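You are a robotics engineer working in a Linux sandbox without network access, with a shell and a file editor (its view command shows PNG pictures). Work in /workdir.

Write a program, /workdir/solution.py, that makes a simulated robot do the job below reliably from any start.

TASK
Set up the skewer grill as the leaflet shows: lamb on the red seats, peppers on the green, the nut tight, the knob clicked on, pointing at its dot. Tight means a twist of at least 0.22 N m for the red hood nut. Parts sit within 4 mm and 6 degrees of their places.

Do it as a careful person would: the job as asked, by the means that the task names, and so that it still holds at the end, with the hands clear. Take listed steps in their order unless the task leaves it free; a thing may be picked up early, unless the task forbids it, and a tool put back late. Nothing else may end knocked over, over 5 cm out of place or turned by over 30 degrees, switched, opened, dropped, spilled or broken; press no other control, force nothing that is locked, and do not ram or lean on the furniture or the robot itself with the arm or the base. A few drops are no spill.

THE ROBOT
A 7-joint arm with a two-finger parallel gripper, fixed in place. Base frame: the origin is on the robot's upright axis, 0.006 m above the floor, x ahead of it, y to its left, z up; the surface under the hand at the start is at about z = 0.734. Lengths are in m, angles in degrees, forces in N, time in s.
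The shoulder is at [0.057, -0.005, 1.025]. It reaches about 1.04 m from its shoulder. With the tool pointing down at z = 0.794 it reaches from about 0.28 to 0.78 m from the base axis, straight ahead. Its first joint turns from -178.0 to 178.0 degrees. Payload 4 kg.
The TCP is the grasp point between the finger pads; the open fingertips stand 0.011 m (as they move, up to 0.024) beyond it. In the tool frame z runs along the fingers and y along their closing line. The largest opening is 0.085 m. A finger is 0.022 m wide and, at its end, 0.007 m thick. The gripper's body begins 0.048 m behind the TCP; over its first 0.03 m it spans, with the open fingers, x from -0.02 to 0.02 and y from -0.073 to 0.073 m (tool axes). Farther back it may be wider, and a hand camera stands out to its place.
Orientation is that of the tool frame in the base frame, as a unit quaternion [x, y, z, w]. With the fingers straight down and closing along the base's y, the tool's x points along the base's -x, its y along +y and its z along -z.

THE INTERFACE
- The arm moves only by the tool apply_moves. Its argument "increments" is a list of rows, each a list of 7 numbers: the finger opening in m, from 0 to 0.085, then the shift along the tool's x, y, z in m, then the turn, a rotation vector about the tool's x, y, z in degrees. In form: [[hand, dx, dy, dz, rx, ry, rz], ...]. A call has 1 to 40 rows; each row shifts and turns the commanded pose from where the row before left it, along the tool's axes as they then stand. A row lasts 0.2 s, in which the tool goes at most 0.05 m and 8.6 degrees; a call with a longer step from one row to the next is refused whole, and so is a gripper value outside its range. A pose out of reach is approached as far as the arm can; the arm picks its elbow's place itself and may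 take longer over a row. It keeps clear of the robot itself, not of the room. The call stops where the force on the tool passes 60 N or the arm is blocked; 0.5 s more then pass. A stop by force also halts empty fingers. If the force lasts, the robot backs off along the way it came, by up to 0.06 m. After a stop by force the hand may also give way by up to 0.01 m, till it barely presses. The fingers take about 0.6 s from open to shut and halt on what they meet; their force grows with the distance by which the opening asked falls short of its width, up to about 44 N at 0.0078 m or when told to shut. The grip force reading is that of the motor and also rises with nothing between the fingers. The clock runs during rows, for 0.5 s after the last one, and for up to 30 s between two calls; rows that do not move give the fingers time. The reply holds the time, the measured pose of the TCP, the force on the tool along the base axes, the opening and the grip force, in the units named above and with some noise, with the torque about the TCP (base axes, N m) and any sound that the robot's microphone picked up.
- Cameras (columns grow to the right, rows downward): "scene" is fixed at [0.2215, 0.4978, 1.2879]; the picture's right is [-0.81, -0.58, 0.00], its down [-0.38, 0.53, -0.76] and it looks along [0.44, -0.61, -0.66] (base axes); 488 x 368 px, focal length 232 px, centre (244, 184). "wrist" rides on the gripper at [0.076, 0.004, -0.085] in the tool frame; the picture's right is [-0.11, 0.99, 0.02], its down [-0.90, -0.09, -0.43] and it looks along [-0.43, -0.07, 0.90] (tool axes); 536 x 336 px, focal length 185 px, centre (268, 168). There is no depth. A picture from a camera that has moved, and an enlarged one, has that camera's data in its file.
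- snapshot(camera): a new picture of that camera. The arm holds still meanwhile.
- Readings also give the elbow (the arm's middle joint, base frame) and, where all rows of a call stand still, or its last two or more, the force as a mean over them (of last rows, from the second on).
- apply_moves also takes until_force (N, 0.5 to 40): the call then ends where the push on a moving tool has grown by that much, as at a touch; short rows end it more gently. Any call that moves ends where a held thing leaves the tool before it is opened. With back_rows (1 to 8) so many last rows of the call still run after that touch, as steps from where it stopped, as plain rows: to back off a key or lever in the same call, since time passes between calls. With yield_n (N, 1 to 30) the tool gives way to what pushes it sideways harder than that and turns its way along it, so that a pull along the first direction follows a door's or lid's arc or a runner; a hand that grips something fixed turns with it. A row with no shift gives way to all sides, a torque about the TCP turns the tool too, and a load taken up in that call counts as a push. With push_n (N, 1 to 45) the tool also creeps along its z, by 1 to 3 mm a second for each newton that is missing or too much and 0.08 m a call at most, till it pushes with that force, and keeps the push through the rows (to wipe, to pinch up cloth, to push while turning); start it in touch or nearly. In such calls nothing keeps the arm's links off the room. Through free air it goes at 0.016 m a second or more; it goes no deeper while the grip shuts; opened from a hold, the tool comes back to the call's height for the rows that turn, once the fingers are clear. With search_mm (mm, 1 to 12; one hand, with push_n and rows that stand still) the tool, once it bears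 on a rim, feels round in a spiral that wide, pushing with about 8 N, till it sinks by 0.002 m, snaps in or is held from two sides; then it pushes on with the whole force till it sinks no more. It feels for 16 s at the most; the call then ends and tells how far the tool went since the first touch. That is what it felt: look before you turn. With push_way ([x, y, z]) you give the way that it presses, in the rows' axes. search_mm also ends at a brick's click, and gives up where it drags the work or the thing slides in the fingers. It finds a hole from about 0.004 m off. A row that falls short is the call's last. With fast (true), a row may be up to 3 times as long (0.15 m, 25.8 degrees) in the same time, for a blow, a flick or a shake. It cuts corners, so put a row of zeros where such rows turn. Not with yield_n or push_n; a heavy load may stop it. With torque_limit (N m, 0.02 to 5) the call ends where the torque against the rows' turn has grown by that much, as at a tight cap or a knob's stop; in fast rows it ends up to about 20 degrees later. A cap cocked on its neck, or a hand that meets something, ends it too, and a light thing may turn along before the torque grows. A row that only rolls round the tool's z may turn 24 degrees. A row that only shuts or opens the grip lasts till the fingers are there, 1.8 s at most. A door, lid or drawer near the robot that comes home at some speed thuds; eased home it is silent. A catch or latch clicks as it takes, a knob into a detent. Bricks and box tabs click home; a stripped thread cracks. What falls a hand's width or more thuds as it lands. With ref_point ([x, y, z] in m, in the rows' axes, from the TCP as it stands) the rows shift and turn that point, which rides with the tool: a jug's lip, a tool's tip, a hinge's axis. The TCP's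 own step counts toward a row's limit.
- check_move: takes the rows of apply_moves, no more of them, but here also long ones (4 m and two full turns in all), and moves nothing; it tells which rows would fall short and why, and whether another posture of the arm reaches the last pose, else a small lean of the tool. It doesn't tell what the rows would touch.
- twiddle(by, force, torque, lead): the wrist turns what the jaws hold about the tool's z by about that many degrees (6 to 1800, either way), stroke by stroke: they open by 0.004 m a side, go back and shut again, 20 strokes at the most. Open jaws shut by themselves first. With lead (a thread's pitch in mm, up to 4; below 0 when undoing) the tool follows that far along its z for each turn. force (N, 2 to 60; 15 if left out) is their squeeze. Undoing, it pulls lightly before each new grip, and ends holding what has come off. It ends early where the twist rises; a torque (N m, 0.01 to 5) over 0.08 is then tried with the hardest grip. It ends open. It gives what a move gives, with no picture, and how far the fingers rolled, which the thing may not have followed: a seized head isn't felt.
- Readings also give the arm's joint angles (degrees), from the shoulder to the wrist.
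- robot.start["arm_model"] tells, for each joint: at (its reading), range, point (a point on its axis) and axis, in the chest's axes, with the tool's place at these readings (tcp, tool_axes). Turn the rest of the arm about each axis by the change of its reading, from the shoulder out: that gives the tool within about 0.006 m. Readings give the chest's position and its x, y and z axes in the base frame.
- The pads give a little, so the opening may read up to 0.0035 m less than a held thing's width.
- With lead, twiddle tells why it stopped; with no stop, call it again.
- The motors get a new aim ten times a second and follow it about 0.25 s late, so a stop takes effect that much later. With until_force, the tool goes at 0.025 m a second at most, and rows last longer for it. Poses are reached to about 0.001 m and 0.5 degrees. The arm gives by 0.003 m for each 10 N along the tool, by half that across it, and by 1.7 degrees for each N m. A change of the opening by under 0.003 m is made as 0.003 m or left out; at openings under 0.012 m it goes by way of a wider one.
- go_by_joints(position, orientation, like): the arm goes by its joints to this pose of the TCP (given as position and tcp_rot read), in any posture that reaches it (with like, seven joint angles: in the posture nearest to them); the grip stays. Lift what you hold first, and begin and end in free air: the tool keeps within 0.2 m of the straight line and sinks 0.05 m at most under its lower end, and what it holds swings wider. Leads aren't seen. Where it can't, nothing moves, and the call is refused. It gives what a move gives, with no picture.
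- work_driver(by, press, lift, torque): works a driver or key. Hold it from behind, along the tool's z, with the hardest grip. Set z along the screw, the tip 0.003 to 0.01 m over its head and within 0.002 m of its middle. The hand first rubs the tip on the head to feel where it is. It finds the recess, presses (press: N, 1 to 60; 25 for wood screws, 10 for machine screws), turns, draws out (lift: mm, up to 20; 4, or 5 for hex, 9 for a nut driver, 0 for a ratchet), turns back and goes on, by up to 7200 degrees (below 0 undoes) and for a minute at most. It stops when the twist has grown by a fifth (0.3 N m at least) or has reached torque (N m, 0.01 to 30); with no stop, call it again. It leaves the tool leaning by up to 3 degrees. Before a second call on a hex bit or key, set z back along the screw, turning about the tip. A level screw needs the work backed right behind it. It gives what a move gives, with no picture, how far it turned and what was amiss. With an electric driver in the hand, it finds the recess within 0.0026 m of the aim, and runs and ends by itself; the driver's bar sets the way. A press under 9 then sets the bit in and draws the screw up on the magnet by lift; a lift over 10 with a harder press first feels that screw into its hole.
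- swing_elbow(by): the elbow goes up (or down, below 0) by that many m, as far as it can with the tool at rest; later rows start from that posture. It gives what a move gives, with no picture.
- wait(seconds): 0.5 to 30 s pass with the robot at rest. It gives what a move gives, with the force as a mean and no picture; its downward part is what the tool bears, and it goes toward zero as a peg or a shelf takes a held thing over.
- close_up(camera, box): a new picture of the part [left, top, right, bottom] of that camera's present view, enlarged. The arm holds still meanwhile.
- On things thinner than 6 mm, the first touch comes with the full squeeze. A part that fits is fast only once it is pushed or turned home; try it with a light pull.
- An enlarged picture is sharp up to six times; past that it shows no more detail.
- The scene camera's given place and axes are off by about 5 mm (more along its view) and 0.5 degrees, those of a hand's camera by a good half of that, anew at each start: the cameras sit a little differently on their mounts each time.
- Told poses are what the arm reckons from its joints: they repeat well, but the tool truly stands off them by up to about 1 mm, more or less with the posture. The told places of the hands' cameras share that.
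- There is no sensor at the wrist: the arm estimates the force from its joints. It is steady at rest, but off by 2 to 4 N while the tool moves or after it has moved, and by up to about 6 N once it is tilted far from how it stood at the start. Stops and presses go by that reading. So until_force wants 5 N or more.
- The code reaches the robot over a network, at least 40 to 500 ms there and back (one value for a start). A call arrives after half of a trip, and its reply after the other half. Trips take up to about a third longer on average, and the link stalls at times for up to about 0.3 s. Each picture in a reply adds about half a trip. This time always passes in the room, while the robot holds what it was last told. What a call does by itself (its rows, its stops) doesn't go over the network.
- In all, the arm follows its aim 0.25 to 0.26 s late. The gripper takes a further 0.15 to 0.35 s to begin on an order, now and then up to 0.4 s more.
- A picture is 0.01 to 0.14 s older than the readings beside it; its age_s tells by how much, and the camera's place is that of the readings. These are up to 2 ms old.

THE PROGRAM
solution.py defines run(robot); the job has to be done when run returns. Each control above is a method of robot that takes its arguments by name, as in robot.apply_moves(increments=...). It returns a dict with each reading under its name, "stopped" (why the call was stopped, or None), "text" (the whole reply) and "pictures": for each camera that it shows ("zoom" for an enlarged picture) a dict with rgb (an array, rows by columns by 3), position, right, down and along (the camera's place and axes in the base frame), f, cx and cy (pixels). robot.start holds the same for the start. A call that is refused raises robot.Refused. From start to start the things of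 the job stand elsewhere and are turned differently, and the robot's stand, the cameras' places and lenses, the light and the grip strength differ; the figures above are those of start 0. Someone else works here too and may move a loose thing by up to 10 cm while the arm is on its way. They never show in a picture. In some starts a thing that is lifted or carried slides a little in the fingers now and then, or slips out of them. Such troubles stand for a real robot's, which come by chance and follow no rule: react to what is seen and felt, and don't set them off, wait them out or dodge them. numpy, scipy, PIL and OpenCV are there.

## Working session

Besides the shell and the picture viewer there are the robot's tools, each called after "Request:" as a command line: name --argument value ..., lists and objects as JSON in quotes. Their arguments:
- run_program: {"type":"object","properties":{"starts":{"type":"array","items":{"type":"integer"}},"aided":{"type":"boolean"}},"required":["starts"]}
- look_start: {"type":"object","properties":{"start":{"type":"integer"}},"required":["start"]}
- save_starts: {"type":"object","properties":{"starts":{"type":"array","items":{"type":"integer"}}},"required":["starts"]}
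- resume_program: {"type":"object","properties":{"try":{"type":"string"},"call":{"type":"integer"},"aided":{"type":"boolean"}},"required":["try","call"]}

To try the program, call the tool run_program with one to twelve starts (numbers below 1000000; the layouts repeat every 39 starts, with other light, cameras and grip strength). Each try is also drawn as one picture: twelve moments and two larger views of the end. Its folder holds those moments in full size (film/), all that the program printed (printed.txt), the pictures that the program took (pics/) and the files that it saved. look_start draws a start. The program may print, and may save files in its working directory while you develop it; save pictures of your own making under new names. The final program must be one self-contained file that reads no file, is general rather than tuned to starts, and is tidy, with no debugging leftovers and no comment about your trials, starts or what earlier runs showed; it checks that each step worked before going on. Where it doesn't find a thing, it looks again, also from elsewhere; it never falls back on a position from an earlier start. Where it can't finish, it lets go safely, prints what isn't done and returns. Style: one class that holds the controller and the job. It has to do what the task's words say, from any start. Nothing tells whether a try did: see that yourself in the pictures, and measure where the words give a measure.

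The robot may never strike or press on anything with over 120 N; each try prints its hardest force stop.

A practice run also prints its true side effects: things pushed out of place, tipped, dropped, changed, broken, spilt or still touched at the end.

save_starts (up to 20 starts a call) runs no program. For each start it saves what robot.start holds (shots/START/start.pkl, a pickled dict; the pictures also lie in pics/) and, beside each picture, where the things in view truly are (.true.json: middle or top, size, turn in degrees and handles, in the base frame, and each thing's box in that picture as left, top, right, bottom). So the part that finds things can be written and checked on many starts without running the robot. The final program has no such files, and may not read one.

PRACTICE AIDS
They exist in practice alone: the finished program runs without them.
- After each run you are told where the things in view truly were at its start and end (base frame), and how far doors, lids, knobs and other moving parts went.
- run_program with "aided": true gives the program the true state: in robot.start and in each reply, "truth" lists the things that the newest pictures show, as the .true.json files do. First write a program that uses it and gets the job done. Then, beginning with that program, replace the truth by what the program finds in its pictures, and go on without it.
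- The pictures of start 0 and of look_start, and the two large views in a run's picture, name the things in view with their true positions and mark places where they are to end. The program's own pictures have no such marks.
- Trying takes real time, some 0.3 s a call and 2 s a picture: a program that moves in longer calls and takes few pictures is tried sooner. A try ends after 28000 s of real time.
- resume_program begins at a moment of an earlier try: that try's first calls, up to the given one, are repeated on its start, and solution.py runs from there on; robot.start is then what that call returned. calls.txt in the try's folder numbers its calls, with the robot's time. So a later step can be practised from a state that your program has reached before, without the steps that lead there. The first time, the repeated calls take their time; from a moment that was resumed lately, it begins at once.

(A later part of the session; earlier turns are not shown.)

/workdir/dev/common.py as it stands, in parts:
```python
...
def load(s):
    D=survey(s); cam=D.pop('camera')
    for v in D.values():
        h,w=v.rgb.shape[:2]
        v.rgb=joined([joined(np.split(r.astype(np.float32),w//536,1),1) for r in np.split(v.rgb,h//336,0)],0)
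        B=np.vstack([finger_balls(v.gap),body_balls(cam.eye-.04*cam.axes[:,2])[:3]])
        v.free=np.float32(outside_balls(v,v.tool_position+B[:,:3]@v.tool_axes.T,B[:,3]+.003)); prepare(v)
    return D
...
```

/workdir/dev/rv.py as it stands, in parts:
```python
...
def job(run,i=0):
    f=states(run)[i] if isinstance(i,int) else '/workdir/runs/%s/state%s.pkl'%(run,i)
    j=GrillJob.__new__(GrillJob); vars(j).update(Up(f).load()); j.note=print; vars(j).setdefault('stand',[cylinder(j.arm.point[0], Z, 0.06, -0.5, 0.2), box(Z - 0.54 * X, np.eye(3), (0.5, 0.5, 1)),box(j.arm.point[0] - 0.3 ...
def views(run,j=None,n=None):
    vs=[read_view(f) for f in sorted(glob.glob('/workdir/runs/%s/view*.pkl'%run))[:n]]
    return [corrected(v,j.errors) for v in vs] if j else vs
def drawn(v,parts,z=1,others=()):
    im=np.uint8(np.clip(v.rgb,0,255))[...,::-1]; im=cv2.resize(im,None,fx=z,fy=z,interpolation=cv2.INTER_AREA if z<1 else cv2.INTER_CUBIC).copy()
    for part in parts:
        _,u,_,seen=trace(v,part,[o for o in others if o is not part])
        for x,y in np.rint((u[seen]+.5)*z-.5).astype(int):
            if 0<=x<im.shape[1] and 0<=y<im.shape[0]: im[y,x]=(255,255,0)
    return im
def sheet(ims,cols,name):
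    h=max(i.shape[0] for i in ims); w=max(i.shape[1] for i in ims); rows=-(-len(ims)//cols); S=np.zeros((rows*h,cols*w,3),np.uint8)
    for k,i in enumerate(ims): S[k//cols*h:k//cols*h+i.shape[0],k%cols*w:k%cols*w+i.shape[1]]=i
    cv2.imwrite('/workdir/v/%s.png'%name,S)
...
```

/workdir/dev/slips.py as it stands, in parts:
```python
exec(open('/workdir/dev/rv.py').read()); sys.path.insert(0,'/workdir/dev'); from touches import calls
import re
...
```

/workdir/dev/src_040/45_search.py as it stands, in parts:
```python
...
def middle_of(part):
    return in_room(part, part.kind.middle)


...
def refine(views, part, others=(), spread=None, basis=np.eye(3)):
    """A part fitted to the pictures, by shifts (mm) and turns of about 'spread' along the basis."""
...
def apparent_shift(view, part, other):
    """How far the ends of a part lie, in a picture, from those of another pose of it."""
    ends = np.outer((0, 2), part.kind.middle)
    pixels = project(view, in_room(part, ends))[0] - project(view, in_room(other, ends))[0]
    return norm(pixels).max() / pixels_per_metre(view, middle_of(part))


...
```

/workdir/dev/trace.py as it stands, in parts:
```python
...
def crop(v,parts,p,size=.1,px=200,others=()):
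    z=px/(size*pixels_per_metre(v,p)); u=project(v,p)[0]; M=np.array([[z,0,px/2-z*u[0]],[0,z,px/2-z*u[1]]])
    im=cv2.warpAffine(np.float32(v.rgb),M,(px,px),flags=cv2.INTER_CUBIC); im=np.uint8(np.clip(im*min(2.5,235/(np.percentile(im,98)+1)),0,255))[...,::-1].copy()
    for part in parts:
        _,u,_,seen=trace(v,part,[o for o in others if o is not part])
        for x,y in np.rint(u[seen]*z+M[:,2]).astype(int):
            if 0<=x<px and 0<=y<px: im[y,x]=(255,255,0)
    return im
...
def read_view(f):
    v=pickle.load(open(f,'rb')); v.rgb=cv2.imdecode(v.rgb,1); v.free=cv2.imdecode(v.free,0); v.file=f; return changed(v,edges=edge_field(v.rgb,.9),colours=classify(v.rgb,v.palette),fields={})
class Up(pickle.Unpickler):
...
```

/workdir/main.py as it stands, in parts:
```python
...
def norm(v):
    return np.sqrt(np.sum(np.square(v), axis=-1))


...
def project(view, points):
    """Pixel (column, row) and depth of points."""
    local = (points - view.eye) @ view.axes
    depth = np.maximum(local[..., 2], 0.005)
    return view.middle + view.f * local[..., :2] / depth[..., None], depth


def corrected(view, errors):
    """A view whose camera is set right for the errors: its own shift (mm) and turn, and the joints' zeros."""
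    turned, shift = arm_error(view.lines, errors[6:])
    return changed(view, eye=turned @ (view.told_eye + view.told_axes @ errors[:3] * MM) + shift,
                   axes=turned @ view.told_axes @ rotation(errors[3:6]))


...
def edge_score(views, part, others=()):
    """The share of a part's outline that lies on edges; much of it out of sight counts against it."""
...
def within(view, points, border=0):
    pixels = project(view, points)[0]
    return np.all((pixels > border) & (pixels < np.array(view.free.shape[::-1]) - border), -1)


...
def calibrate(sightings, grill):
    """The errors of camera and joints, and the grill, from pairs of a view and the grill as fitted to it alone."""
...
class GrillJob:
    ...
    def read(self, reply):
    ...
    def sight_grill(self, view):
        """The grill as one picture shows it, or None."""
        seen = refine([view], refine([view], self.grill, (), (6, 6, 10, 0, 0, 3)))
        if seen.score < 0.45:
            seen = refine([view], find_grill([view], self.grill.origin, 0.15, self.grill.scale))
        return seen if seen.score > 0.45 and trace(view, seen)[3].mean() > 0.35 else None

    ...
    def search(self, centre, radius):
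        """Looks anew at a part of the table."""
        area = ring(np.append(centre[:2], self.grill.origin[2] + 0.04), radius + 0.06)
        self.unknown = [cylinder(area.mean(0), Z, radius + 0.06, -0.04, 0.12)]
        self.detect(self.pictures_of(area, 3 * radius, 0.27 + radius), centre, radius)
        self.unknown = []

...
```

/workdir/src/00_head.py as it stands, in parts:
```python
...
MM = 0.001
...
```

```bash
cd /workdir; ./lg 053_start91 053_start92 053_start94 053_start88 053_start89 053_start93 | cut -c1-170; ./lg -a 0 160 053_start91 | cut -c1-250
```

```text
== 053_start91 1133/1151 refused 0
#105 16 parts gri:0.00/0
  ok: cup@105
#112 pregrasp 0.54 0.18 [-0.017 -0.07 0.32]
#112 MISHAP the cup is not where it was
  ok: cup@161
#167 pregrasp 0.47 0.21 [-0.107 -0.047 0.364]
#167 MISHAP the cup is not where it was
  ok: cup@215
#221 pregrasp 0.58 0.23 [-0.005 -0.002 0.003]
#221 MISHAP the cup is not where it was
  ok: +c cup@269
#275 pregrasp 0.54 0.26 [-0.007 0.038 -0.033]
#275 MISHAP the cup is not where it was
  ok: cup@323
#329 pregrasp 0.49 0.27 [-0.026 -0.056 -0.01]
#329 MISHAP the cup is not where it was
  ok: cup@377
#383 pregrasp 0.54 0.26 [-0.013 -0.043 0.107]
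#383 MISHAP the cup is not where it was
  ok: cup@431
#437 pregrasp 0.55 0.28 [0.039 -0.001 0.083]
#437 MISHAP the cup is not where it was
  ok: cup@485
#492 pregrasp 0.57 0.27 [-0.007 -0.011 0.029]
#492 MISHAP the cup is not where it was
  ok: cup@543
#549 pregrasp 0.55 0.27 [-0.017 -0.002 0.057]
#549 MISHAP the cup is not where it was
#625 END ['cup', 'cup', 'cup', 'cup', 'cup', 'cup', 'guard', 'pepper', 'lamb', 'pepper', 'lamb', 'pepper', 'lamb', 'hood', 'nut', 'knob'] cpu 249 mem 723
== 053_start92 8240/4771 refused 0
#90 16 parts gri:0.00/0 lea:0.49/31 boa:0.46/0 cup:0.49/0
  ok: cup@90 cup@118 cup@144 cup@172
call 187 go_by_joints {'stopped': 'the held thing left the tool'} F [-1.3, 2.3, 0.3]
#187 MISHAP the cup slipped out of the fingers
  ok: +c cup@237 cup@264
call 279 go_by_joints {'stopped': 'the held thing left the tool'} F [2.0, -0.7, 0.2]
#279 MISHAP the cup slipped out of the fingers
call 280 go_by_joints {'heard': 'thud, thud'} F [-0.5, 0.4, -0.3]
#387 found cup [0.199 0.202 0.749] 0.46 98
  ok: cup*@411 +c cup@456
#482 MISHAP no cup can be gripped
#591 found cup [0.896 -0.266 0.75] 0.36 34
#615 MISHAP no cup can be gripped
#699 found cup [0.183 0.295 0.756] 0.41 98
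#917 MISHAP no cup can be gripped
#1001 found cup [0.197 0.222 0.755] 0.46 98
#1026 found cup [0.291 0.366 0.758] 0.45 97
  ok: cup@1026
#1035 pregrasp 0.28 0.13 [-0.276 0.074 0.485]
#1035 MISHAP the cup is not where it was
#1145 found cup [0.178 0.289 0.762] 0.38 83
#1363 MISHAP no cup can be gripped
#1471 found cup [0.451 0.174 0.789] 0.48 139
  ok: cup*@1471
#1485 MISHAP the cup was not gripped
#1595 found cup [0.181 0.218 0.762] 0.37 83
#1814 MISHAP no cup can be gripped
#1898 found cup [0.197 0.222 0.759] 0.42 97
#2115 MISHAP no cup can be gripped
  ok: +g
#2199 found cup [0.898 -0.267 0.749] 0.36 34
#2393 found cup [0.403 0.085 0.807] 0.45 97
  ok: cup@2393
#2399 pregrasp 0.3 0.12 [0.7 -0.1 1.6]
#2399 MISHAP the cup is not where it was
  ok: +c
#2534 END ['cup', 'guard', 'pepper', 'lamb', 'pepper', 'lamb', 'pepper', 'lamb', 'hood', 'nut', 'knob'] cpu 5256 mem 730
== 053_start94 1922/1459 refused 4
#89 16 parts gri:0.00/0 lea:0.49/31 boa:0.47/0
  ok: cup@89
#106 hold 0.64 [-0.8 1.6 -1.] [-3.4 -0.3 1.1]
  ok: cup@115 cup@142 cup@169
call 191 {'row 3: the force on the tool passed its limit at 60 N (the readings are from after the stop)'} F [-0.2, -0.3, 1.2]
  ok: cup@195 cup@222 gua@249 pep@281 lam@317 pep@355
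#370 hold 0.66 [5.9 0.5 12.3] [-0. 0. 0.]
  ok: lam@399 pep@439 lam*@476
#491 hold 0.44 [5.3 1.7 9.1] [-0. -0. -0.]
  ok: +l lam@522
#527 pregrasp 0.69 0.25 [0.064 0.006 -0.12]
#527 MISHAP the lamb is not where it was
  ok: lam@576 hoo@638 nut@675
call 699 {'went': [-0.0003, -0.0002, -0.0003]} F [-2.2, -2.3, 8.4]
#700 searched -0.19
call 809 {'row 3: the torque grew by the amount asked'} F [-0.4, -0.8, 1.7]
call 813 {'row 3: the torque grew by the amount asked'} F [-1.1, -0.6, 1.9]
call 817 {'row 3: the torque grew by the amount asked'} F [-0.5, 0.2, 1.0]
  ok: kno@822
#839 hold 0.73 [2.6 -0.5 0.9] [2. 4.8 0.5]
#840 grill 0.49 381 [2.3 0.5 -0.]
#843 height 12.4
call 844 {'row 6: sank', 'went': [-0.0033, 0.0024, -0.0094]} F [-0.8, -1.1, 2.5]
#845 searched 2.8
#862 pointer 0.74 [-0.385 0.823 0.397] -0.6
#867 top [-0.089 0.292 0.491] 4.03 [-0.53 0. -0.848]
#901 END [] cpu 228 mem 735
#912 pointer 0.73 [-1.1 0.3 -0.8] -0.56
== 053_start88 1948/1504 refused 5
#88 16 parts gri:0.00/0 lea:0.48/31
  ok: cup@88 cup@116 cup@143 cup@170 cup@198 cup@225 gua@253 pep@287 lam@325 pep@365 lam@405 lam@446 pep@482 hoo@545 nut@582
call 606 {'went': [-0.0008, 0.0041, 0.0008]} F [1.5, -14.2, 10.9]
#607 searched 0.14
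call 732 {'row 11: the torque grew by the amount asked'} F [-1.3, -0.5, 1.0]
call 736 {'row 3: the torque grew by the amount asked'} F [-0.7, -1.0, 1.6]
call 740 {'row 3: the torque grew by the amount asked'} F [-0.9, -0.1, 0.3]
  ok: kno*@745 +k kno@790
#817 height 9.73
call 818 {'row 6: sank', 'went': [-0.0008, -0.0007, -0.0076]} F [-1.3, -0.8, 2.8]
#819 searched 1.64
#837 pointer 0.75 [0.6 -0.6 1.3] 2.28
#843 top [-0.149 -0.078 0.302] 3.96 [-0.53 0. -0.848]
#877 END [] cpu 216 mem 750
#889 pointer 0.74 [0.617 -0.549 -0.244] 2.68
== 053_start89 2109/1738 refused 3
#89 16 parts gri:0.00/0
  ok: cup@89 cup@115 cup@140 cup@165 cup@193 cup@221 gua@249 pep@282 lam@320 pep@361 lam@398 pep*@440 +p pep@484 lam*@523 +l lam@570 hoo@633 nut@670
call 699 {'went': [0.0001, -0.0003, -0.0006]} F [7.4, 1.2, 7.5]
#700 searched -2.28
call 792 {'row 5: the torque grew by the amount asked'} F [0.1, -1.0, 2.0]
call 796 {'row 2: the torque grew by the amount asked'} F [-0.8, 0.2, -0.7]
call 800 {'row 2: the torque grew by the amount asked'} F [-0.1, 0.0, 2.2]
  ok: kno*@805 +k kno@848
#889 pointer 0.8 [-0.329 -0.111 -0.015] 0.52
#894 top [0.4 0.1 1.1] 4.17 [-0.53 0. -0.848]
#928 END [] cpu 262 mem 723
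#940 pointer 0.79 [-0.5 -0.2 -1.3] 0.51
== 053_start93 1790/1344 refused 1
#89 16 parts gri:0.00/0
  ok: cup@89 cup@117 cup@145 cup@171 cup@198 cup@225 gua@250 lam@279 pep@315 pep@354 lam@394 pep@432 lam*@470 +l lam@517 hoo@581 nut@618
call 643 {'went': [-0.0001, 0.0024, 0.0003]} F [3.4, -11.1, 6.3]
#644 searched -2.0
call 745 {'row 12: the torque grew by the amount asked'} F [0.7, 2.3, 1.2]
call 749 {'row 3: the torque grew by the amount asked'} F [-0.2, 2.3, 2.0]
call 753 {'row 3: the torque grew by the amount asked'} F [0.9, 1.0, 1.9]
  ok: kno@758
#778 grill 0.49 517 [1.8 -0.6 0.]
#781 height 9.08
call 782 {'row 6: sank', 'went': [-0.0024, -0.0018, -0.0097]} F [1.4, 0.5, 1.6]
#783 searched -0.47
#800 pointer 0.8 [-0.678 -0.225 0.451] -1.45
#807 top [0.351 0.473 -0.143] 3.61 [-0.53 0. -0.848]
#840 END [] cpu 203 mem 740
#853 pointer 0.8 [-0.21 -0.16 -0.743] -1.88
== 053_start91 1133/1151 refused 0
#105 gri:0.00/0 lea:0.51/31 boa:0.50/0 lam:0.56/1 lam:0.53/93 lam:0.50/2 pep:0.66/93 pep:0.57/97 pep:0.55/4 hoo:0.57/2 gua:0.62/1 kno:0.63/2 nut:0.73/3 cup:0.63/1 cup:0.62/2 cup:0.61/2 cup:0.55/2 cup:0.54/1 cup
#105 PLAN cup [0.471 0.254 0.751] -10.27 [-0.055 0.032 0.04] [-0.309 0. -0.951]
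#112 pregrasp 0.54 0.18 [-0.017 -0.07 0.32]
#112 MISHAP the cup is not where it was
#137 inspect 0.56 [0.521 -0.011 -0.] 0.03
```

```bash
cd /workdir; cat src/40_fit.py; grep -n "def " src/45_search.py src/20_pictures.py src/30_shapes.py src/10_geometry.py | cut -d: -f3- | cut -c5-110 | tr '\n' ';'; sed -n '/^def calibrate/,/^def /p' src/45_search.py; sed -n '/^def corrected/,/^def /p' src/20_pictures.py
```

```text
# ---------------------------------------------------------------- fitting shapes to pictures

def thing(kind, origin, axes, scale):
    return Record(kind=kind, origin=origin, axes=axes, scale=scale, score=0.0)


def in_room(part, points):
    return part.origin + part.scale * np.asarray(points) @ part.axes.T


def in_part(part, points):
    return (points - part.origin) @ part.axes / part.scale


def unhidden(view, points, others):
    """Whether points are behind none of the other things."""
    seen = np.ones(len(points), bool)
    for other in others:
        local, eye = in_part(other, points), in_part(other, view.eye)
        for piece in other.kind.shape:
            seen &= ~hidden_by(piece, local, eye, -2 * MM)
    return seen


def trace(view, part, others=()):
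    """A part's outline in a view: its points, their pixels and normals, and which are in sight."""
    points, tangents = outline(part.kind.shape, in_part(part, view.eye), part.kind.spacing)
    pixels, ahead = (project(view, in_room(part, p))[0] for p in (points, points + 1e-5 * tangents))
    seen = (sample(view.free, pixels) > 0.9) & unhidden(view, in_room(part, points), others)
    return points, pixels, unit(ahead - pixels)[:, ::-1] * [1, -1], seen


def doubled(normals):
    return np.stack([normals[..., 0] ** 2 - normals[..., 1] ** 2, 2 * normals[..., 0] * normals[..., 1]], -1)


def pixels_per_metre(view, point):
    return view.f / max(project(view, point)[1], 0.06)


def nearest_edges(view, pixels, normals, reach):
    """Along each normal, the offset (pixels) to the likeliest edge within reach, and its weight."""
    offsets = np.arange(-np.ceil(reach) - 1, np.ceil(reach) + 1.1, 0.5)
    field = sample(view.edges, pixels[:, None] + offsets[:, None] * normals[:, None])
    slope = np.sqrt(np.maximum(dot(field, doubled(normals)[:, None]) - 0.6 * norm(field), 0) / 0.4)
    left, here, right = slope[:, :-2], slope[:, 1:-1], slope[:, 2:]
    merit = ((here > left) & (here >= right)) * here / (here + 3) * np.exp(-(offsets[1:-1] / reach) ** 2)
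    best = np.arange(len(pixels)), merit.argmax(1)
    fine = 0.25 * (right - left)[best] / np.maximum((2 * here - left - right)[best], 1e-6)
    weights = (merit[best] > 0) * here[best] ** 2 / (here[best] ** 2 + 3)
    return offsets[1:-1][best[1]] + np.clip(fine, -0.5, 0.5), weights


def edge_targets(views, part, reach, others):
    """For each view: outline points, normals, where along them the edges lie, and the tolerance."""
    targets = []
    for view in views:
        points, pixels, normals, seen = trace(view, part, others)
        points, pixels, normals = points[seen], pixels[seen], normals[seen]
        span = np.clip(reach * pixels_per_metre(view, part.origin), 1.5, 25)
        offsets, weights = nearest_edges(view, pixels, normals, span)
        targets.append(Record(view=view, points=points, normals=normals, weights=weights, span=span,
                              places=dot(pixels, normals) + offsets))
    return targets


def solve(targets, locate, spread, value):
    """Robust least squares for values, each about 'spread' from zero, that put outlines on edges."""
    def misses(trial):
        return np.concatenate([(dot(locate(trial, t.view, t.points), t.normals) - t.places) * 3 / t.span
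                               for t in targets] + [trial / spread])

    trust = np.concatenate([t.weights for t in targets])
    miss = misses(value)
    slopes = np.array([(misses(value + step) - miss) / step.sum() for step in np.diag(spread * 1e-4)]).T
    change = np.zeros(len(value))
    for _ in range(5):
        now = miss + slopes @ change
        weights = np.ones(len(miss))
        weights[:len(trust)] = trust / (1 + (now[:len(trust)] / 1.5) ** 2) ** 2
        weighted = slopes.T * weights
        change -= np.linalg.solve(weighted @ slopes, weighted @ now)
    return value + change


def edge_score(views, part, others=()):
    """The share of a part's outline that lies on edges; much of it out of sight counts against it."""
    total = count = 0
    for view in views:
        _, pixels, normals, seen = trace(view, part, others)
        span = max(0.7 * MM * pixels_per_metre(view, part.origin), 1.0)
        offsets, weights = nearest_edges(view, pixels[seen], normals[seen], 1.5 * span)
        total += np.sum(weights * np.exp(-0.5 * (offsets / span) ** 2))
        count += seen.sum() + 0.03 * len(seen)
    return total / max(count, 1)

middle_of(part):;placed(kind, middle, axes, scale):;turned_over(part):;pivoted(part, height, **traits):;best_of(parts):;hull_balls(part):;solids_of(part):;within(view, points, border=0):;distinct(scores, places, apart, count):;thinned_outlines(views, part, others=(), most=80):;outline_scores(outlines, middles, axes, blur):;paint_scores(views, kind, scale, middles, axes):;stride(kind, spread):;climb(kind, merit, middles, axes, spread, rounds, basis=np.eye(3)):;leeway(kind, shift):;refine(views, part, others=(), spread=None, basis=np.eye(3)):;def merit(middles, axes, share):;def posed(value):;by_colour(views, kind, scale, middles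, table, tries=12000):;def merit(middles, axes, _):;blob_scores(views, points, colours, size):;covered(view, parts):;by_edges(views, kind, scale, spots, poses, step, count, plane=(X, Y)):;best_views(views, point, count=4):;spread_over(centre, radius, step, heights=0):;clash(part, other):;chosen(parts, known, count, least):;likely_middles(views, kind, centre, radius, known):;paint_score(views, part):;skewer_candidates(views, kind, scale, centre, radius, known, count):;candidates(views, kind, scale, centre, radius, known, count):;def plausible(part):;find_grill(views, centre, radius, scale):;calibrate(sightings, grill):;def posed(value):;def locate(value, view, points):;find_board(views, centre, scale):;find_leaflet(views, centre):;find_table(views, leaflet):;point_scores(view, skewer, points, axes):;swung(skewer, turn):;food_end_scores(views, skewer, points, axes):;sight_point(views, skewer):;sight_pointer(views, knob, others):;apparent_shift(view, part, other):;evidence(view, part):;sight_hold(view, held):;def merit(other):;project(view, points):;corrected(view, errors):;view_of(picture, lines):;cropped(view, points):;outside_balls(view, centres, radii):;joined(tiles, axis):;sample(image, pixels):;edge_field(rgb, blur):;soft_edges(view, blur, pixels):;ramp(value, zero, one):;hue_and_chroma(rgb):;palette_of(view, table_points):;classify(rgb, palette):;turned(profile, at=(0, 0, 0), drawn='creases'):;block(low, high, drawn='creases'):;stroke(start, end, outward, spacing):;piece_edges(piece, eye, spacing):;hidden_by(piece, points, eye, behind=0.0):;outline(shape, eye, spacing):;def lifted(edges):;changed(record, **fields):;norm(v):;unit(v):;dot(a, b):;apply(matrix, v):;transposed(matrix):;wrap(angle):;rotation(vector):;about(axis, angle):;rotation_vector(matrix):;angle_between(a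, b):;swing(a, b):;direction(azimuth, lean=90):;azimuth_of(v):;frame(z, towards=(0.8, 0.59, 0.11)):;grid(*values):;box(centre, axes, half):;cylinder(origin, axis, radius, low, high):;distance_to(solid, points):;clearance(balls, positions, axes, solids, enough=0.03):;ball_row(start, end, radius):;fingertip(gap):;finger_balls(gap):;body_balls(camera_housing):;link_motions(arm, joints):;upright_arm(model, chest):;forward(arm, joints):;joint_lines(arm, joints):;arm_error(lines, zero_errors):;inverse(arm, positions, axes, swivel):;def wrist_at(angles):;nudged(arm, joints, position, axes):;postures(arm, positions, axes):;strain(arm, joints):;def calibrate(sightings, grill):
    """The errors of camera and joints, and the grill, from pairs of a view and the grill as fitted to it alone."""
    def posed(value):
        return thing(GRILL, grill.origin + value[13:16] * MM, about(Z, value[16]) @ grill.axes, grill.scale + value[17])

    def locate(value, view, points):
        return project(corrected(view, value[:13]), in_room(posed(value), points))[0]

    targets = [edge_targets([view], seen, MM, ())[0] for view, seen in sightings]
    spread = np.array([3] * 3 + [0.3] * 3 + [0.1] * 7 + [30] * 3 + [10, 0.1]) / 3
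    value = np.zeros(18)
    for slack in (100, 10, 3, 1, 1):
        value = solve([changed(target, span=target.span * slack) for target in targets], locate, spread * slack, value)
    return value[:13], posed(value)


def find_board(views, centre, scale):
def corrected(view, errors):
    """A view whose camera is set right for the errors: its own shift (mm) and turn, and the joints' zeros."""
    turned, shift = arm_error(view.lines, errors[6:])
    return changed(view, eye=turned @ (view.told_eye + view.told_axes @ errors[:3] * MM) + shift,
                   axes=turned @ view.told_axes @ rotation(errors[3:6]))


def view_of(picture, lines):
```

```bash
cd /workdir; cat > /tmp/c91.py <<'E'
exec(open('/workdir/dev/rv.py').read())
for r in ('053_start91','053_start88','053_start89','053_start92','053_start93','053_start94'):
    j=job(r,1); print(r,j.errors,j.grill.origin,j.grill.scale)
r='053_start91'
fs=sorted(glob.glob('/workdir/runs/%s/view*.pkl'%r))[:16]
ims=[]
j=job(r,1)
for f in fs:
    v=corrected(read_view(f),j.errors); im=drawn(v,[j.grill],min(250/v.rgb.shape[0],390/v.rgb.shape[1])); cv2.putText(im,f[-8:-4]+' %.2f'%edge_score([v],j.grill),(4,16),0,.5,(0,255,255)); ims.append(im)
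sheet(ims,4,'a')
E
python /tmp/c91.py
```

```text
053_start91 [ 1.099  2.756 -1.755  0.37   0.003  0.225  0.001  0.035 -0.116 -0.078  0.106 -0.08  -0.025] [0.516 0.108 0.742] 1.0158710332332852
053_start88 [-0.636 -1.486  3.627  0.016 -0.026 -0.058  0.001  0.033 -0.074 -0.024  0.073 -0.016  0.005] [0.519 0.351 0.73 ] 0.9246327291335074
053_start89 [-1.969  0.849  2.775  0.246 -0.204  0.1    0.    -0.05  -0.097 -0.014 -0.001 -0.035 -0.019] [0.6   0.113 0.749] 0.9490163104108422
053_start92 [ 0.632  0.095 -6.835 -0.066  0.236  0.064 -0.001 -0.068 -0.056 -0.009 -0.001  0.037  0.001] [0.497 0.212 0.735] 0.9702497564245849
053_start93 [ 0.272  1.88  -3.194 -0.046  0.167 -0.171 -0.    -0.023 -0.072  0.119 -0.002 -0.04   0.024] [0.517 0.117 0.748] 1.0110964864978702
053_start94 [ 0.006 -0.846  0.25   0.43  -0.304  0.094  0.     0.018 -0.048  0.006  0.034 -0.009 -0.021] [0.548 0.012 0.743] 0.9982023257918922
```

View /workdir/v/a.png

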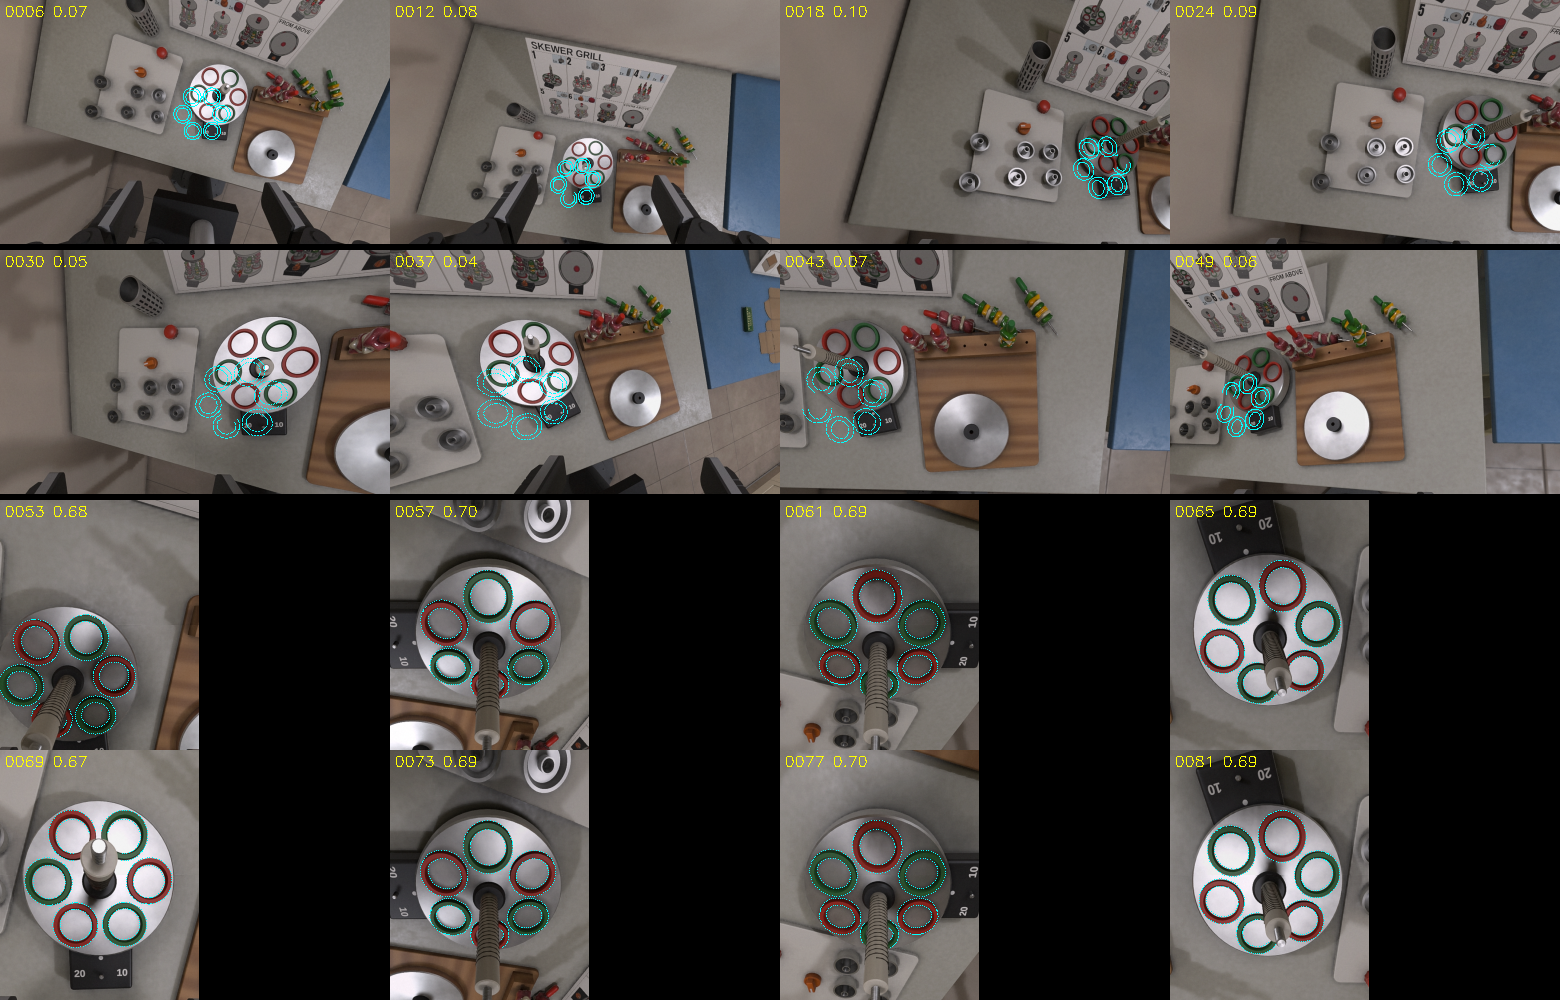

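```bash
cd /workdir; cat > /tmp/c91.py <<'E'
exec(open('/workdir/dev/rv.py').read())
r='053_start91'
ims=[]
for n in (112,167,221,275,329,549):
    vs,p0,others,a,k,p=Up('/workdir/runs/%s/fit%04d_0.pkl'%(r,n)).load(); v=vs[-1]
    al=refine([v],p,others)
    print(n,p.origin,p.score,edge_score([v],p,others),'alone',al.score,(al.origin-p.origin)/MM,apparent_shift(v,p,al)/MM,[round(edge_score([w],p,others),2) for w in vs])
    ims.append(crop(v,[p],middle_of(p),.08,380,others))
    if n==112: ims+=[crop(v,[],middle_of(p),.08,380,others),crop(v,[al],middle_of(p),.08,380,others)]
sheet(ims,4,'a')
E
python /tmp/c91.py; sed -n '/^def leeway/,/^def by_colour/p' src/45_search.py;  sed -n '/^def apparent_shift/,$p' src/45_search.py
```

```text
112 [0.471 0.254 0.751] 0.5379539074199389 0.1825241340508347 alone 0.6680746296156618 [-3.172 -0.745  2.038] 3.927935769099486 [0.52, 0.57, 0.75, 0.65, 0.18]
167 [0.539 0.451 0.752] 0.4723018759622786 0.213408101603726 alone 0.6485737093135782 [-4.029 -0.548  1.18 ] 3.9697973300662275 [0.65, 0.59, 0.44, 0.43, 0.21]
221 [0.54  0.262 0.752] 0.5811370938384222 0.23110092353989384 alone 0.6028710354504149 [-1.085 -0.608  2.292] 2.9556593090183827 [0.62, 0.79, 0.65, 0.62, 0.23]
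275 [0.436 0.466 0.752] 0.5440524164197759 0.25907274013562254 alone 0.7479412398364019 [-2.584 -0.446  1.026] 3.050366247620752 [0.65, 0.67, 0.59, 0.54, 0.26]
329 [0.533 0.333 0.752] 0.49419680856266546 0.2691471893246006 alone 0.6604129814590398 [-2.345  0.023  1.431] 2.7481764364427463 [0.7, 0.37, 0.68, 0.45, 0.27]
549 [0.534 0.333 0.752] 0.5482424283431421 0.27028589177158296 alone 0.7714957362846881 [-0.887 -1.972  0.582] 2.165638605341341 [0.67, 0.63, 0.52, 0.64, 0.27]
def leeway(kind, shift):
    """Shifts (mm) and turns that move a kind's outline by about 'shift', as far as it is free to."""
    return np.repeat([shift, np.degrees(shift * MM / kind.size)], 3) * kind.freedom


def refine(views, part, others=(), spread=None, basis=np.eye(3)):
    """A part fitted to the pictures, by shifts (mm) and turns of about 'spread' along the basis."""
    if not views:
        return changed(part, score=0.0)
    kind, scale = part.kind, part.scale
    spread = leeway(kind, 3) if spread is None else np.array(spread)
    outlines = thinned_outlines(views, part, others, 120)

    def merit(middles, axes, share):
        strayed = np.hstack([(middles - middle_of(part)) @ basis / MM, rotation_vector(axes @ part.axes.T) @ basis])
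        return (outline_scores(outlines, middles, axes, 0.7 * max(stride(kind, spread) * share, 1))
                + 0.5 * paint_scores(views, kind, scale, middles, axes) - 0.003 * norm(strayed / (spread + 0.01)) ** 2)

    def posed(value):
        return placed(kind, middle + basis @ value[:3] * MM, rotation(basis @ value[3:]) @ axes, scale)

    middle, axes, _ = climb(kind, merit, middle_of(part)[None], part.axes[None], spread,
                            ((1, 1), (10, 0.7), (8, 0.5), (5, 0.35), (3, 0.2)), basis)
    value = np.zeros(6)
    for reach in (1.5, 1, 1):
        value = solve(edge_targets(views, posed(value), reach * MM, others),
                      lambda trial, view, points: project(view, in_room(posed(trial), points))[0],
                      np.maximum(spread / 10, 1e-3), value)
    return changed(posed(value), score=edge_score(views, posed(value), others))


def by_colour(views, kind, scale, middles, table, tries=12000):
def apparent_shift(view, part, other):
    """How far the ends of a part lie, in a picture, from those of another pose of it."""
    ends = np.outer((0, 2), part.kind.middle)
    pixels = project(view, in_room(part, ends))[0] - project(view, in_room(other, ends))[0]
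    return norm(pixels).max() / pixels_per_metre(view, middle_of(part))


def evidence(view, part):
    """How many points of a fitted part's outline a view bears out."""
    return part.score * trace(view, part)[3].sum()


def sight_hold(view, held):
    """How a part sits in the fingers, where it may have slid or turned; all is in the tool frame."""
    def merit(other):
        return other.score - 0.04 * (other is not kept) - norm(rotation_vector(other.axes @ kept.axes.T)) / 120

    part = pivoted(held, held.grip.height)
    play, plane = leeway(part.kind, 0.6) * (1, 0.6, 1, 0.3, 0.6, 0.3), (X, Z)
    pitches, spins = np.arange(-30, 31, 5), [0]
    if held.kind in SKEWERS:  # only the handle is fitted here, which tells little along the line of sight
        part = pivoted(held, held.grip.height, shape=held.kind.shape[-1:])
        play, pitches = np.array([1, 0.5, 1, 0, 0, 0]), [0]
        plane = 0.6 * unit(np.cross(Y, in_room(held, 0.15 * Z) - view.eye)), 0.05 * Y
    elif not held.kind.round:
        play, spins = leeway(part.kind, 0.6), np.arange(-28, 29, 7)
    kept = refine([view], part, (), play)
    poses = [(about(Y, pitch) @ part.axes @ about(Z, spin), np.zeros(3)) for pitch in pitches for spin in spins]
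    slid = [refine([view], rough, (), 2 * play)
            for rough in by_edges([view], part.kind, part.scale, [middle_of(part)], poses, 1.8, 3, plane)]
    part = max([kept] + [other for other in slid if evidence(view, other) > evidence(view, kept)], key=merit)
    return changed(held, origin=part.origin, axes=part.axes, score=part.score)
```

View /workdir/v/a.png

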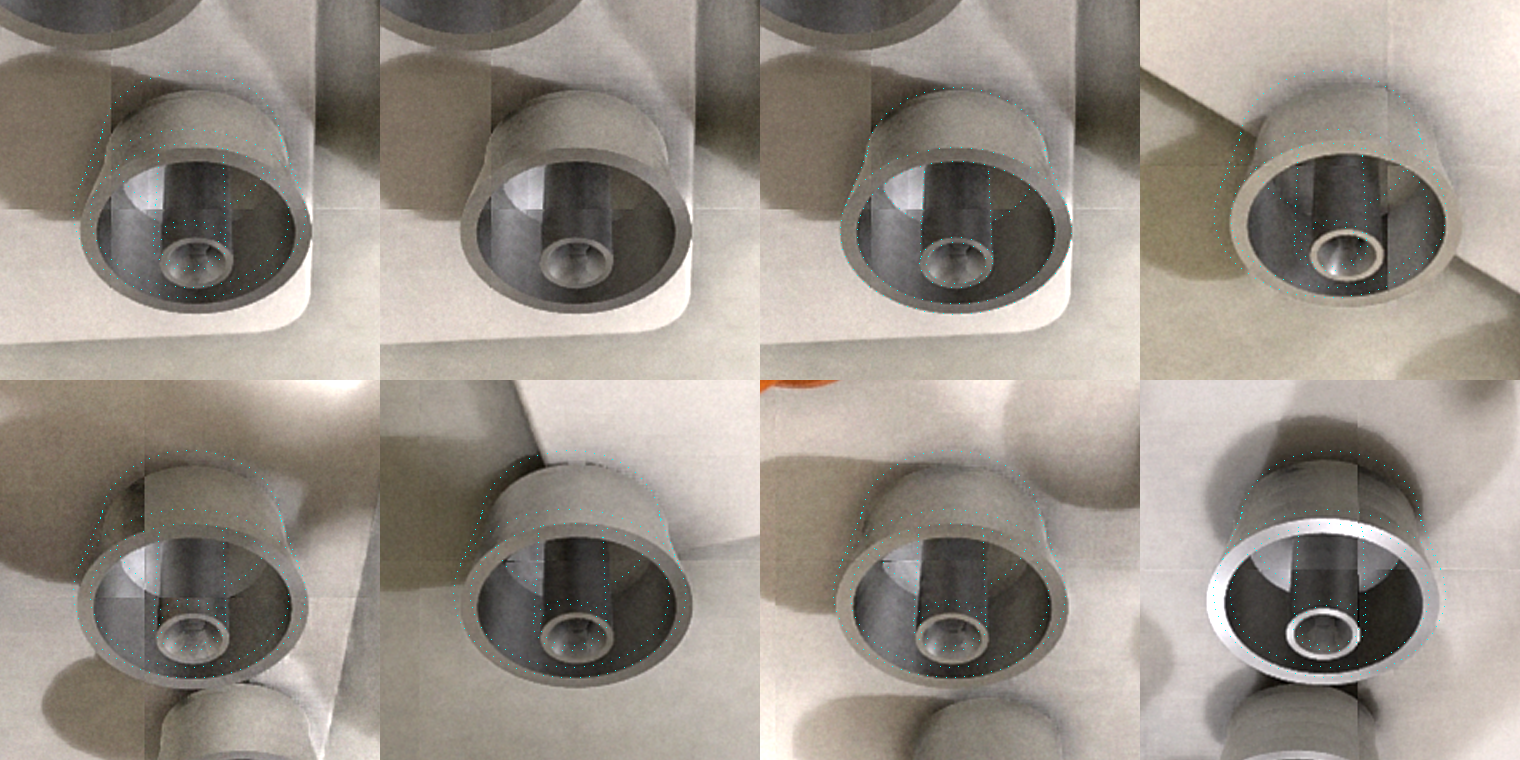

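```bash
cd /workdir; cat > tx2 <<'E'
#!/usr/bin/env python3
import re,sys
t=open('/workdir/runs/%s/texts.txt'%sys.argv[1]).read()
blocks=re.split(r'\n?# (\d+) ',t)[1:]
for n,b in zip(blocks[::2],blocks[1::2]):
    n=int(n)
    if int(sys.argv[2])<=n<=int(sys.argv[3]):
        g=lambda k:(re.search(k+r': (.*)',b) or [0,''])[1]
        h=b.split('\n')[0]; h=h.split()[0] if 'go_by' in h else h.replace("apply_moves {'increments': ",'').replace(' ','')
        print(n,h[:90],g('time_s'),g('\nposition').replace(' ',''),g('\nforce').replace(' ',''),g('heard'),g('finger_gap'),g('finger_force'))
E
chmod +x tx2; ./tx2 053_start92 183 188; ./tx2 053_start92 275 280; ./lg -a 172 173 053_start92;  ./lg -a 264 279 053_start92; ./tx2 053_start94 184 194; ./lg -a 169 195 053_start94
```

```text
183 (1,[0.0,0.0,0.0,0.0,0.0,0.0,0.0])} 290.8 [0.3962,0.5539,0.7782] [0.6,0.0,1.4]  0.0441 46.8
184 (12,[0.0,-0.0014,0.0,-0.0043,0.0,0.0,0.0]),'until_force':12} 293.8 [0.3964,0.5539,0.8329] [-1.2,1.4,-1.8]  0.0441 46.9
185 wait{'seconds':0.5} 294.9 [0.3963,0.5535,0.8326] [-1.1,1.5,-1.7]  0.0441 46.6
187 go_by_joints 297.5 [0.397,0.5544,0.8787] [-1.3,2.3,0.3]  0.0 2.6
188 go_by_joints 299.1 [0.3964,0.5544,0.9382] [-1.2,0.4,-1.8]  0.0 35.1
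275 (1,[0.0,0.0,0.0,0.0,0.0,0.0,0.0])} 432.1 [0.2912,0.5907,0.7776] [0.0,-0.5,-0.7]  0.0445 47.1
276 (12,[0.0,-0.0014,0.0,-0.0044,0.0,0.0,0.0]),'until_force':12} 435.1 [0.2911,0.5908,0.8326] [0.0,0.8,0.4]  0.0445 46.8
277 wait{'seconds':0.5} 436.2 [0.2911,0.5909,0.8322] [-0.1,0.7,0.4]  0.0445 47.0
279 go_by_joints 439.7 [0.3251,0.5365,0.8383] [2.0,-0.7,0.2]  0.0 37.6
280 go_by_joints 445.1 [0.4736,0.136,1.1007] [-0.5,0.4,-0.3] thud, thud 0.0 38.0
== 053_start92 8240/4771 refused 0
#172 sits cup 0.69 [0.239 -0.556 0.349] 0.7
#172 PLAN cup [0.399 0.553 0.745] -9.04 [0. 0.064 0.04] [-0.309 0. -0.951]
== 053_start92 8240/4771 refused 0
#264 sits cup 0.71 [0. 0.2 1.] 0.77
#264 PLAN cup [0.288 0.593 0.746] -8.06 [0.055 -0.032 0.04] [-0.309 0. -0.951]
#271 pregrasp 0.58 0.66 [-0.025 0.02 -0.447]
#278 hold 0.62 [-0.582 -0.144 0.039] [-0.213 -0.259 0.068]
call 279 go_by_joints {'stopped': 'the held thing left the tool; the commanded pose is now the measured one'} F [2.0, -0.7, 0.2]
#279 MISHAP the cup slipped out of the fingers
call 280 go_by_joints {'heard': 'thud, thud'} F [-0.5, 0.4, -0.3]
184 go_by_joints 298.9 [0.5422,-0.0532,0.8454] [1.0,-0.9,2.3]  0.0449 45.9
185 wait{'seconds':0.5} 300.0 [0.5424,-0.0534,0.8453] [1.0,-0.9,2.3]  0.0449 45.7
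188 (8,[0.0,0.0006,-0.0001,0.0018,0.2951,0.0113,-0.0954]),'until_force':6} 303.2 [0.5429,-0.0533,0.8303] [1.1,0.7,0.1]  0.0449 46.5
189 wait{'seconds':0.5} 304.3 [0.543,-0.0533,0.8304] [1.0,0.7,0.1]  0.0449 46.4
190 (7,[0.0,0.0006,0.0001,0.0017,0.0,0.0,0.0]),'until_force':6} 306.3 [0.5429,-0.0534,0.8187] [-0.9,1.0,3.9]  0.0449 46.7
191 (5,[0.0,0.0005,0.0001,0.0017,0.0,0.0,0.0]),'until_force':6} 307.5 [0.5426,-0.0537,0.8168] [-0.2,-0.3,1.2]  0.0449 46.3
192 (1,[0.0539,0.0,0.0,0.0,0.0,0.0,0.0])} 308.9 [0.5427,-0.0536,0.8169] [-0.2,-0.4,1.5]  0.0543 0.0
193 (5,[0.0539,-0.0,0.0,-0.011,0.0,0.0,0.0])} 310.5 [0.5545,-0.066,0.8694] [0.8,0.7,-1.4]  0.0543 0.0
194 wait{'seconds':0.5} 311.6 [0.5545,-0.066,0.8696] [0.7,0.9,-1.0]  0.0543 0.0
== 053_start94 1922/1459 refused 0
#169 sits cup 0.64 [0.527 -0.679 0.717] 0.54
#169 PLAN cup [0.508 0.305 0.754] -9.44 [0. 0.064 0.04] [-0.309 0. -0.951]
#175 pregrasp 0.6 0.74 [-0.186 -0.064 0.421]
#182 hold 0.78 [-0.548 0.282 0.485] [-0.126 -0.099 0.039]
#186 hold 0.61 [-0.5 1.2 -1.1] [-2.4 -0.1 0.7]
#187 grill 0.52 742 [0.452 0.628 0.]
call 191 apply_moves {'stopped': 'stopped in row 3: the force on the tool passed its limit at 60 N (the readings are from after the stop); the commanded pose is now the measured one', 'stops so far': '1, the ha
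#191 height 0.98
call 192 apply_moves {'stops so far': '1, the hardest at 60 N'} F [-0.2, -0.4, 1.5]
call 193 apply_moves {'stops so far': '1, the hardest at 60 N'} F [0.8, 0.7, -1.4]
call 194 wait {'stops so far': '1, the hardest at 60 N'} F [0.7, 0.9, -1.0]
#195 sits cup 0.6 [0.192 -0.312 0.58] 0.74
#195 PLAN cup [0.531 0.366 0.754] -8.56 [0.055 -0.032 0.04] [-0.309 0. -0.951]
call 196 go_by_joints {'stops so far': '1, the hardest at 60 N'} F [0.6, 0.4, -1.4]
call 197 go_by_joints {'stops so far': '1, the hardest at 60 N'} F [0.2, -2.1, -0.7]
call 198 apply_moves {'stops so far': '1, the hardest at 60 N'} F [-0.1, -0.8, -0.5]
```

```bash
cd /workdir; nproc; cat > /tmp/cal.py <<'E'
exec(open('/workdir/dev/rv.py').read())
from multiprocessing import Pool
def one(r):
    try:
        j=job(r,1); vs=views(r,None,12); g=j.grill
        S=[(i,v,s) for i,v in enumerate(vs) if (s:=j.sight_grill(v))]
        P=np.array([middle_of(p) for p in j.loose])
        def dev(e):
            # how far rays of the table views move at the parts
            out=[]
            for v in vs[2:8]:
                a,b=corrected(v,e),corrected(v,j.errors); ok=within(b,P)
                u,d=project(a,P); out+=list((norm(u-project(b,P)[0])*d/b.f/MM)[ok])
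            return np.percentile(out,90)
        o=r+' seen '+''.join('%x'%i for i,_,_ in S)+' ratio %.2f'%min(edge_score([corrected(v,j.errors)],g)/s.score for _,v,s in S)
        for first in (2,3,4,5,6,8):
            e,gg=calibrate([(v,s) for i,v,s in S if i>=first],g); o+=' %d:%.1f'%(first,dev(e))
        return o
    except Exception as e: return r+' '+repr(e)[:50]
rs=sorted(os.path.basename(os.path.dirname(f)) for f in glob.glob('/workdir/runs/*/state0000.pkl'))[-24:]
with Pool(4) as p:
    for o in p.imap(one,rs): print(o,flush=True)
E
OMP_NUM_THREADS=1 OPENBLAS_NUM_THREADS=1 timeout 570 python /tmp/cal.py
```

```text
2
033_start73 seen 0123456789ab ratio 0.97 2:0.3 3:0.3 4:0.4 5:0.9 6:1.0 8:6.9
033_start75 seen 0123456789ab ratio 0.98 2:0.3 3:0.3 4:0.4 5:0.5 6:0.6 8:2.4
034_start71 seen 0123456789ab ratio 0.94 2:0.2 3:0.4 4:0.5 5:1.8 6:2.6 8:3.4
034_start72 seen 0123456789ab ratio 0.94 2:0.7 3:1.0 4:0.9 5:1.6 6:1.8 8:2.4
034_start74 seen 0123456789ab ratio 0.95 2:0.2 3:0.4 4:1.6 5:2.0 6:2.4 8:2.9
034_start78 seen 0123456789ab ratio 0.97 2:0.3 3:0.4 4:0.6 5:1.2 6:2.1 8:4.6
034_start86 seen 0123456789ab ratio 0.93 2:0.1 3:0.6 4:0.8 5:2.1 6:1.6 8:4.3
034_start87 seen 0123456789ab ratio 0.98 2:0.4 3:0.5 4:0.9 5:2.4 6:2.7 8:5.8
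037_start43 seen 0123456789ab ratio 0.93 2:0.1 3:0.8 4:1.1 5:2.5 6:2.6 8:3.0
037_start58 seen 0123456789ab ratio 0.97 2:0.4 3:1.0 4:0.9 5:1.5 6:1.9 8:4.0
037_start65 seen 0123456789ab ratio 0.98 2:0.4 3:0.4 4:0.4 5:1.0 6:1.5 8:1.1
037_start90 seen 0123456789ab ratio 0.96 2:0.4 3:0.6 4:0.6 5:1.0 6:1.0 8:1.9
041_start109 seen 0123456789ab ratio 0.96 2:0.7 3:0.5 4:1.0 5:2.3 6:2.7 8:5.0
041_start113 seen 0123456789ab ratio 0.95 2:0.4 3:0.4 4:0.8 5:0.9 6:0.9 8:3.3
048_start111 seen 0123456789ab ratio 0.97 2:0.2 3:0.4 4:0.5 5:0.6 6:0.4 8:2.3
048_start115 seen 0123456789ab ratio 0.91 2:0.5 3:0.8 4:0.9 5:2.1 6:1.1 8:1.3
048_start82 seen 0123456789ab ratio 0.96 2:0.4 3:0.3 4:0.9 5:1.5 6:1.7 8:2.7
048_start84 seen 0123456789ab ratio 0.96 2:0.3 3:0.4 4:0.9 5:1.4 6:2.1 8:2.7
053_start88 seen 0123456789ab ratio 0.97 2:0.3 3:0.5 4:0.4 5:0.9 6:0.8 8:1.1
053_start89 seen 0123456789ab ratio 0.96 2:0.1 3:1.2 4:1.3 5:1.2 6:1.1 8:2.1
053_start91 seen 0123456789ab ratio 0.06 2:97.2 3:90.0 4:79.5 5:114.1 6:91.3 8:2.9
053_start92 seen 0123456789ab ratio 0.97 2:0.4 3:1.0 4:0.6 5:2.9 6:2.0 8:6.5
053_start93 seen 0123456789ab ratio 0.95 2:0.3 3:0.4 4:0.5 5:1.3 6:2.4 8:7.1
053_start94 seen 0123456789ab ratio 0.96 2:0.1 3:0.3 4:0.6 5:0.7 6:1.3 8:2.7
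```

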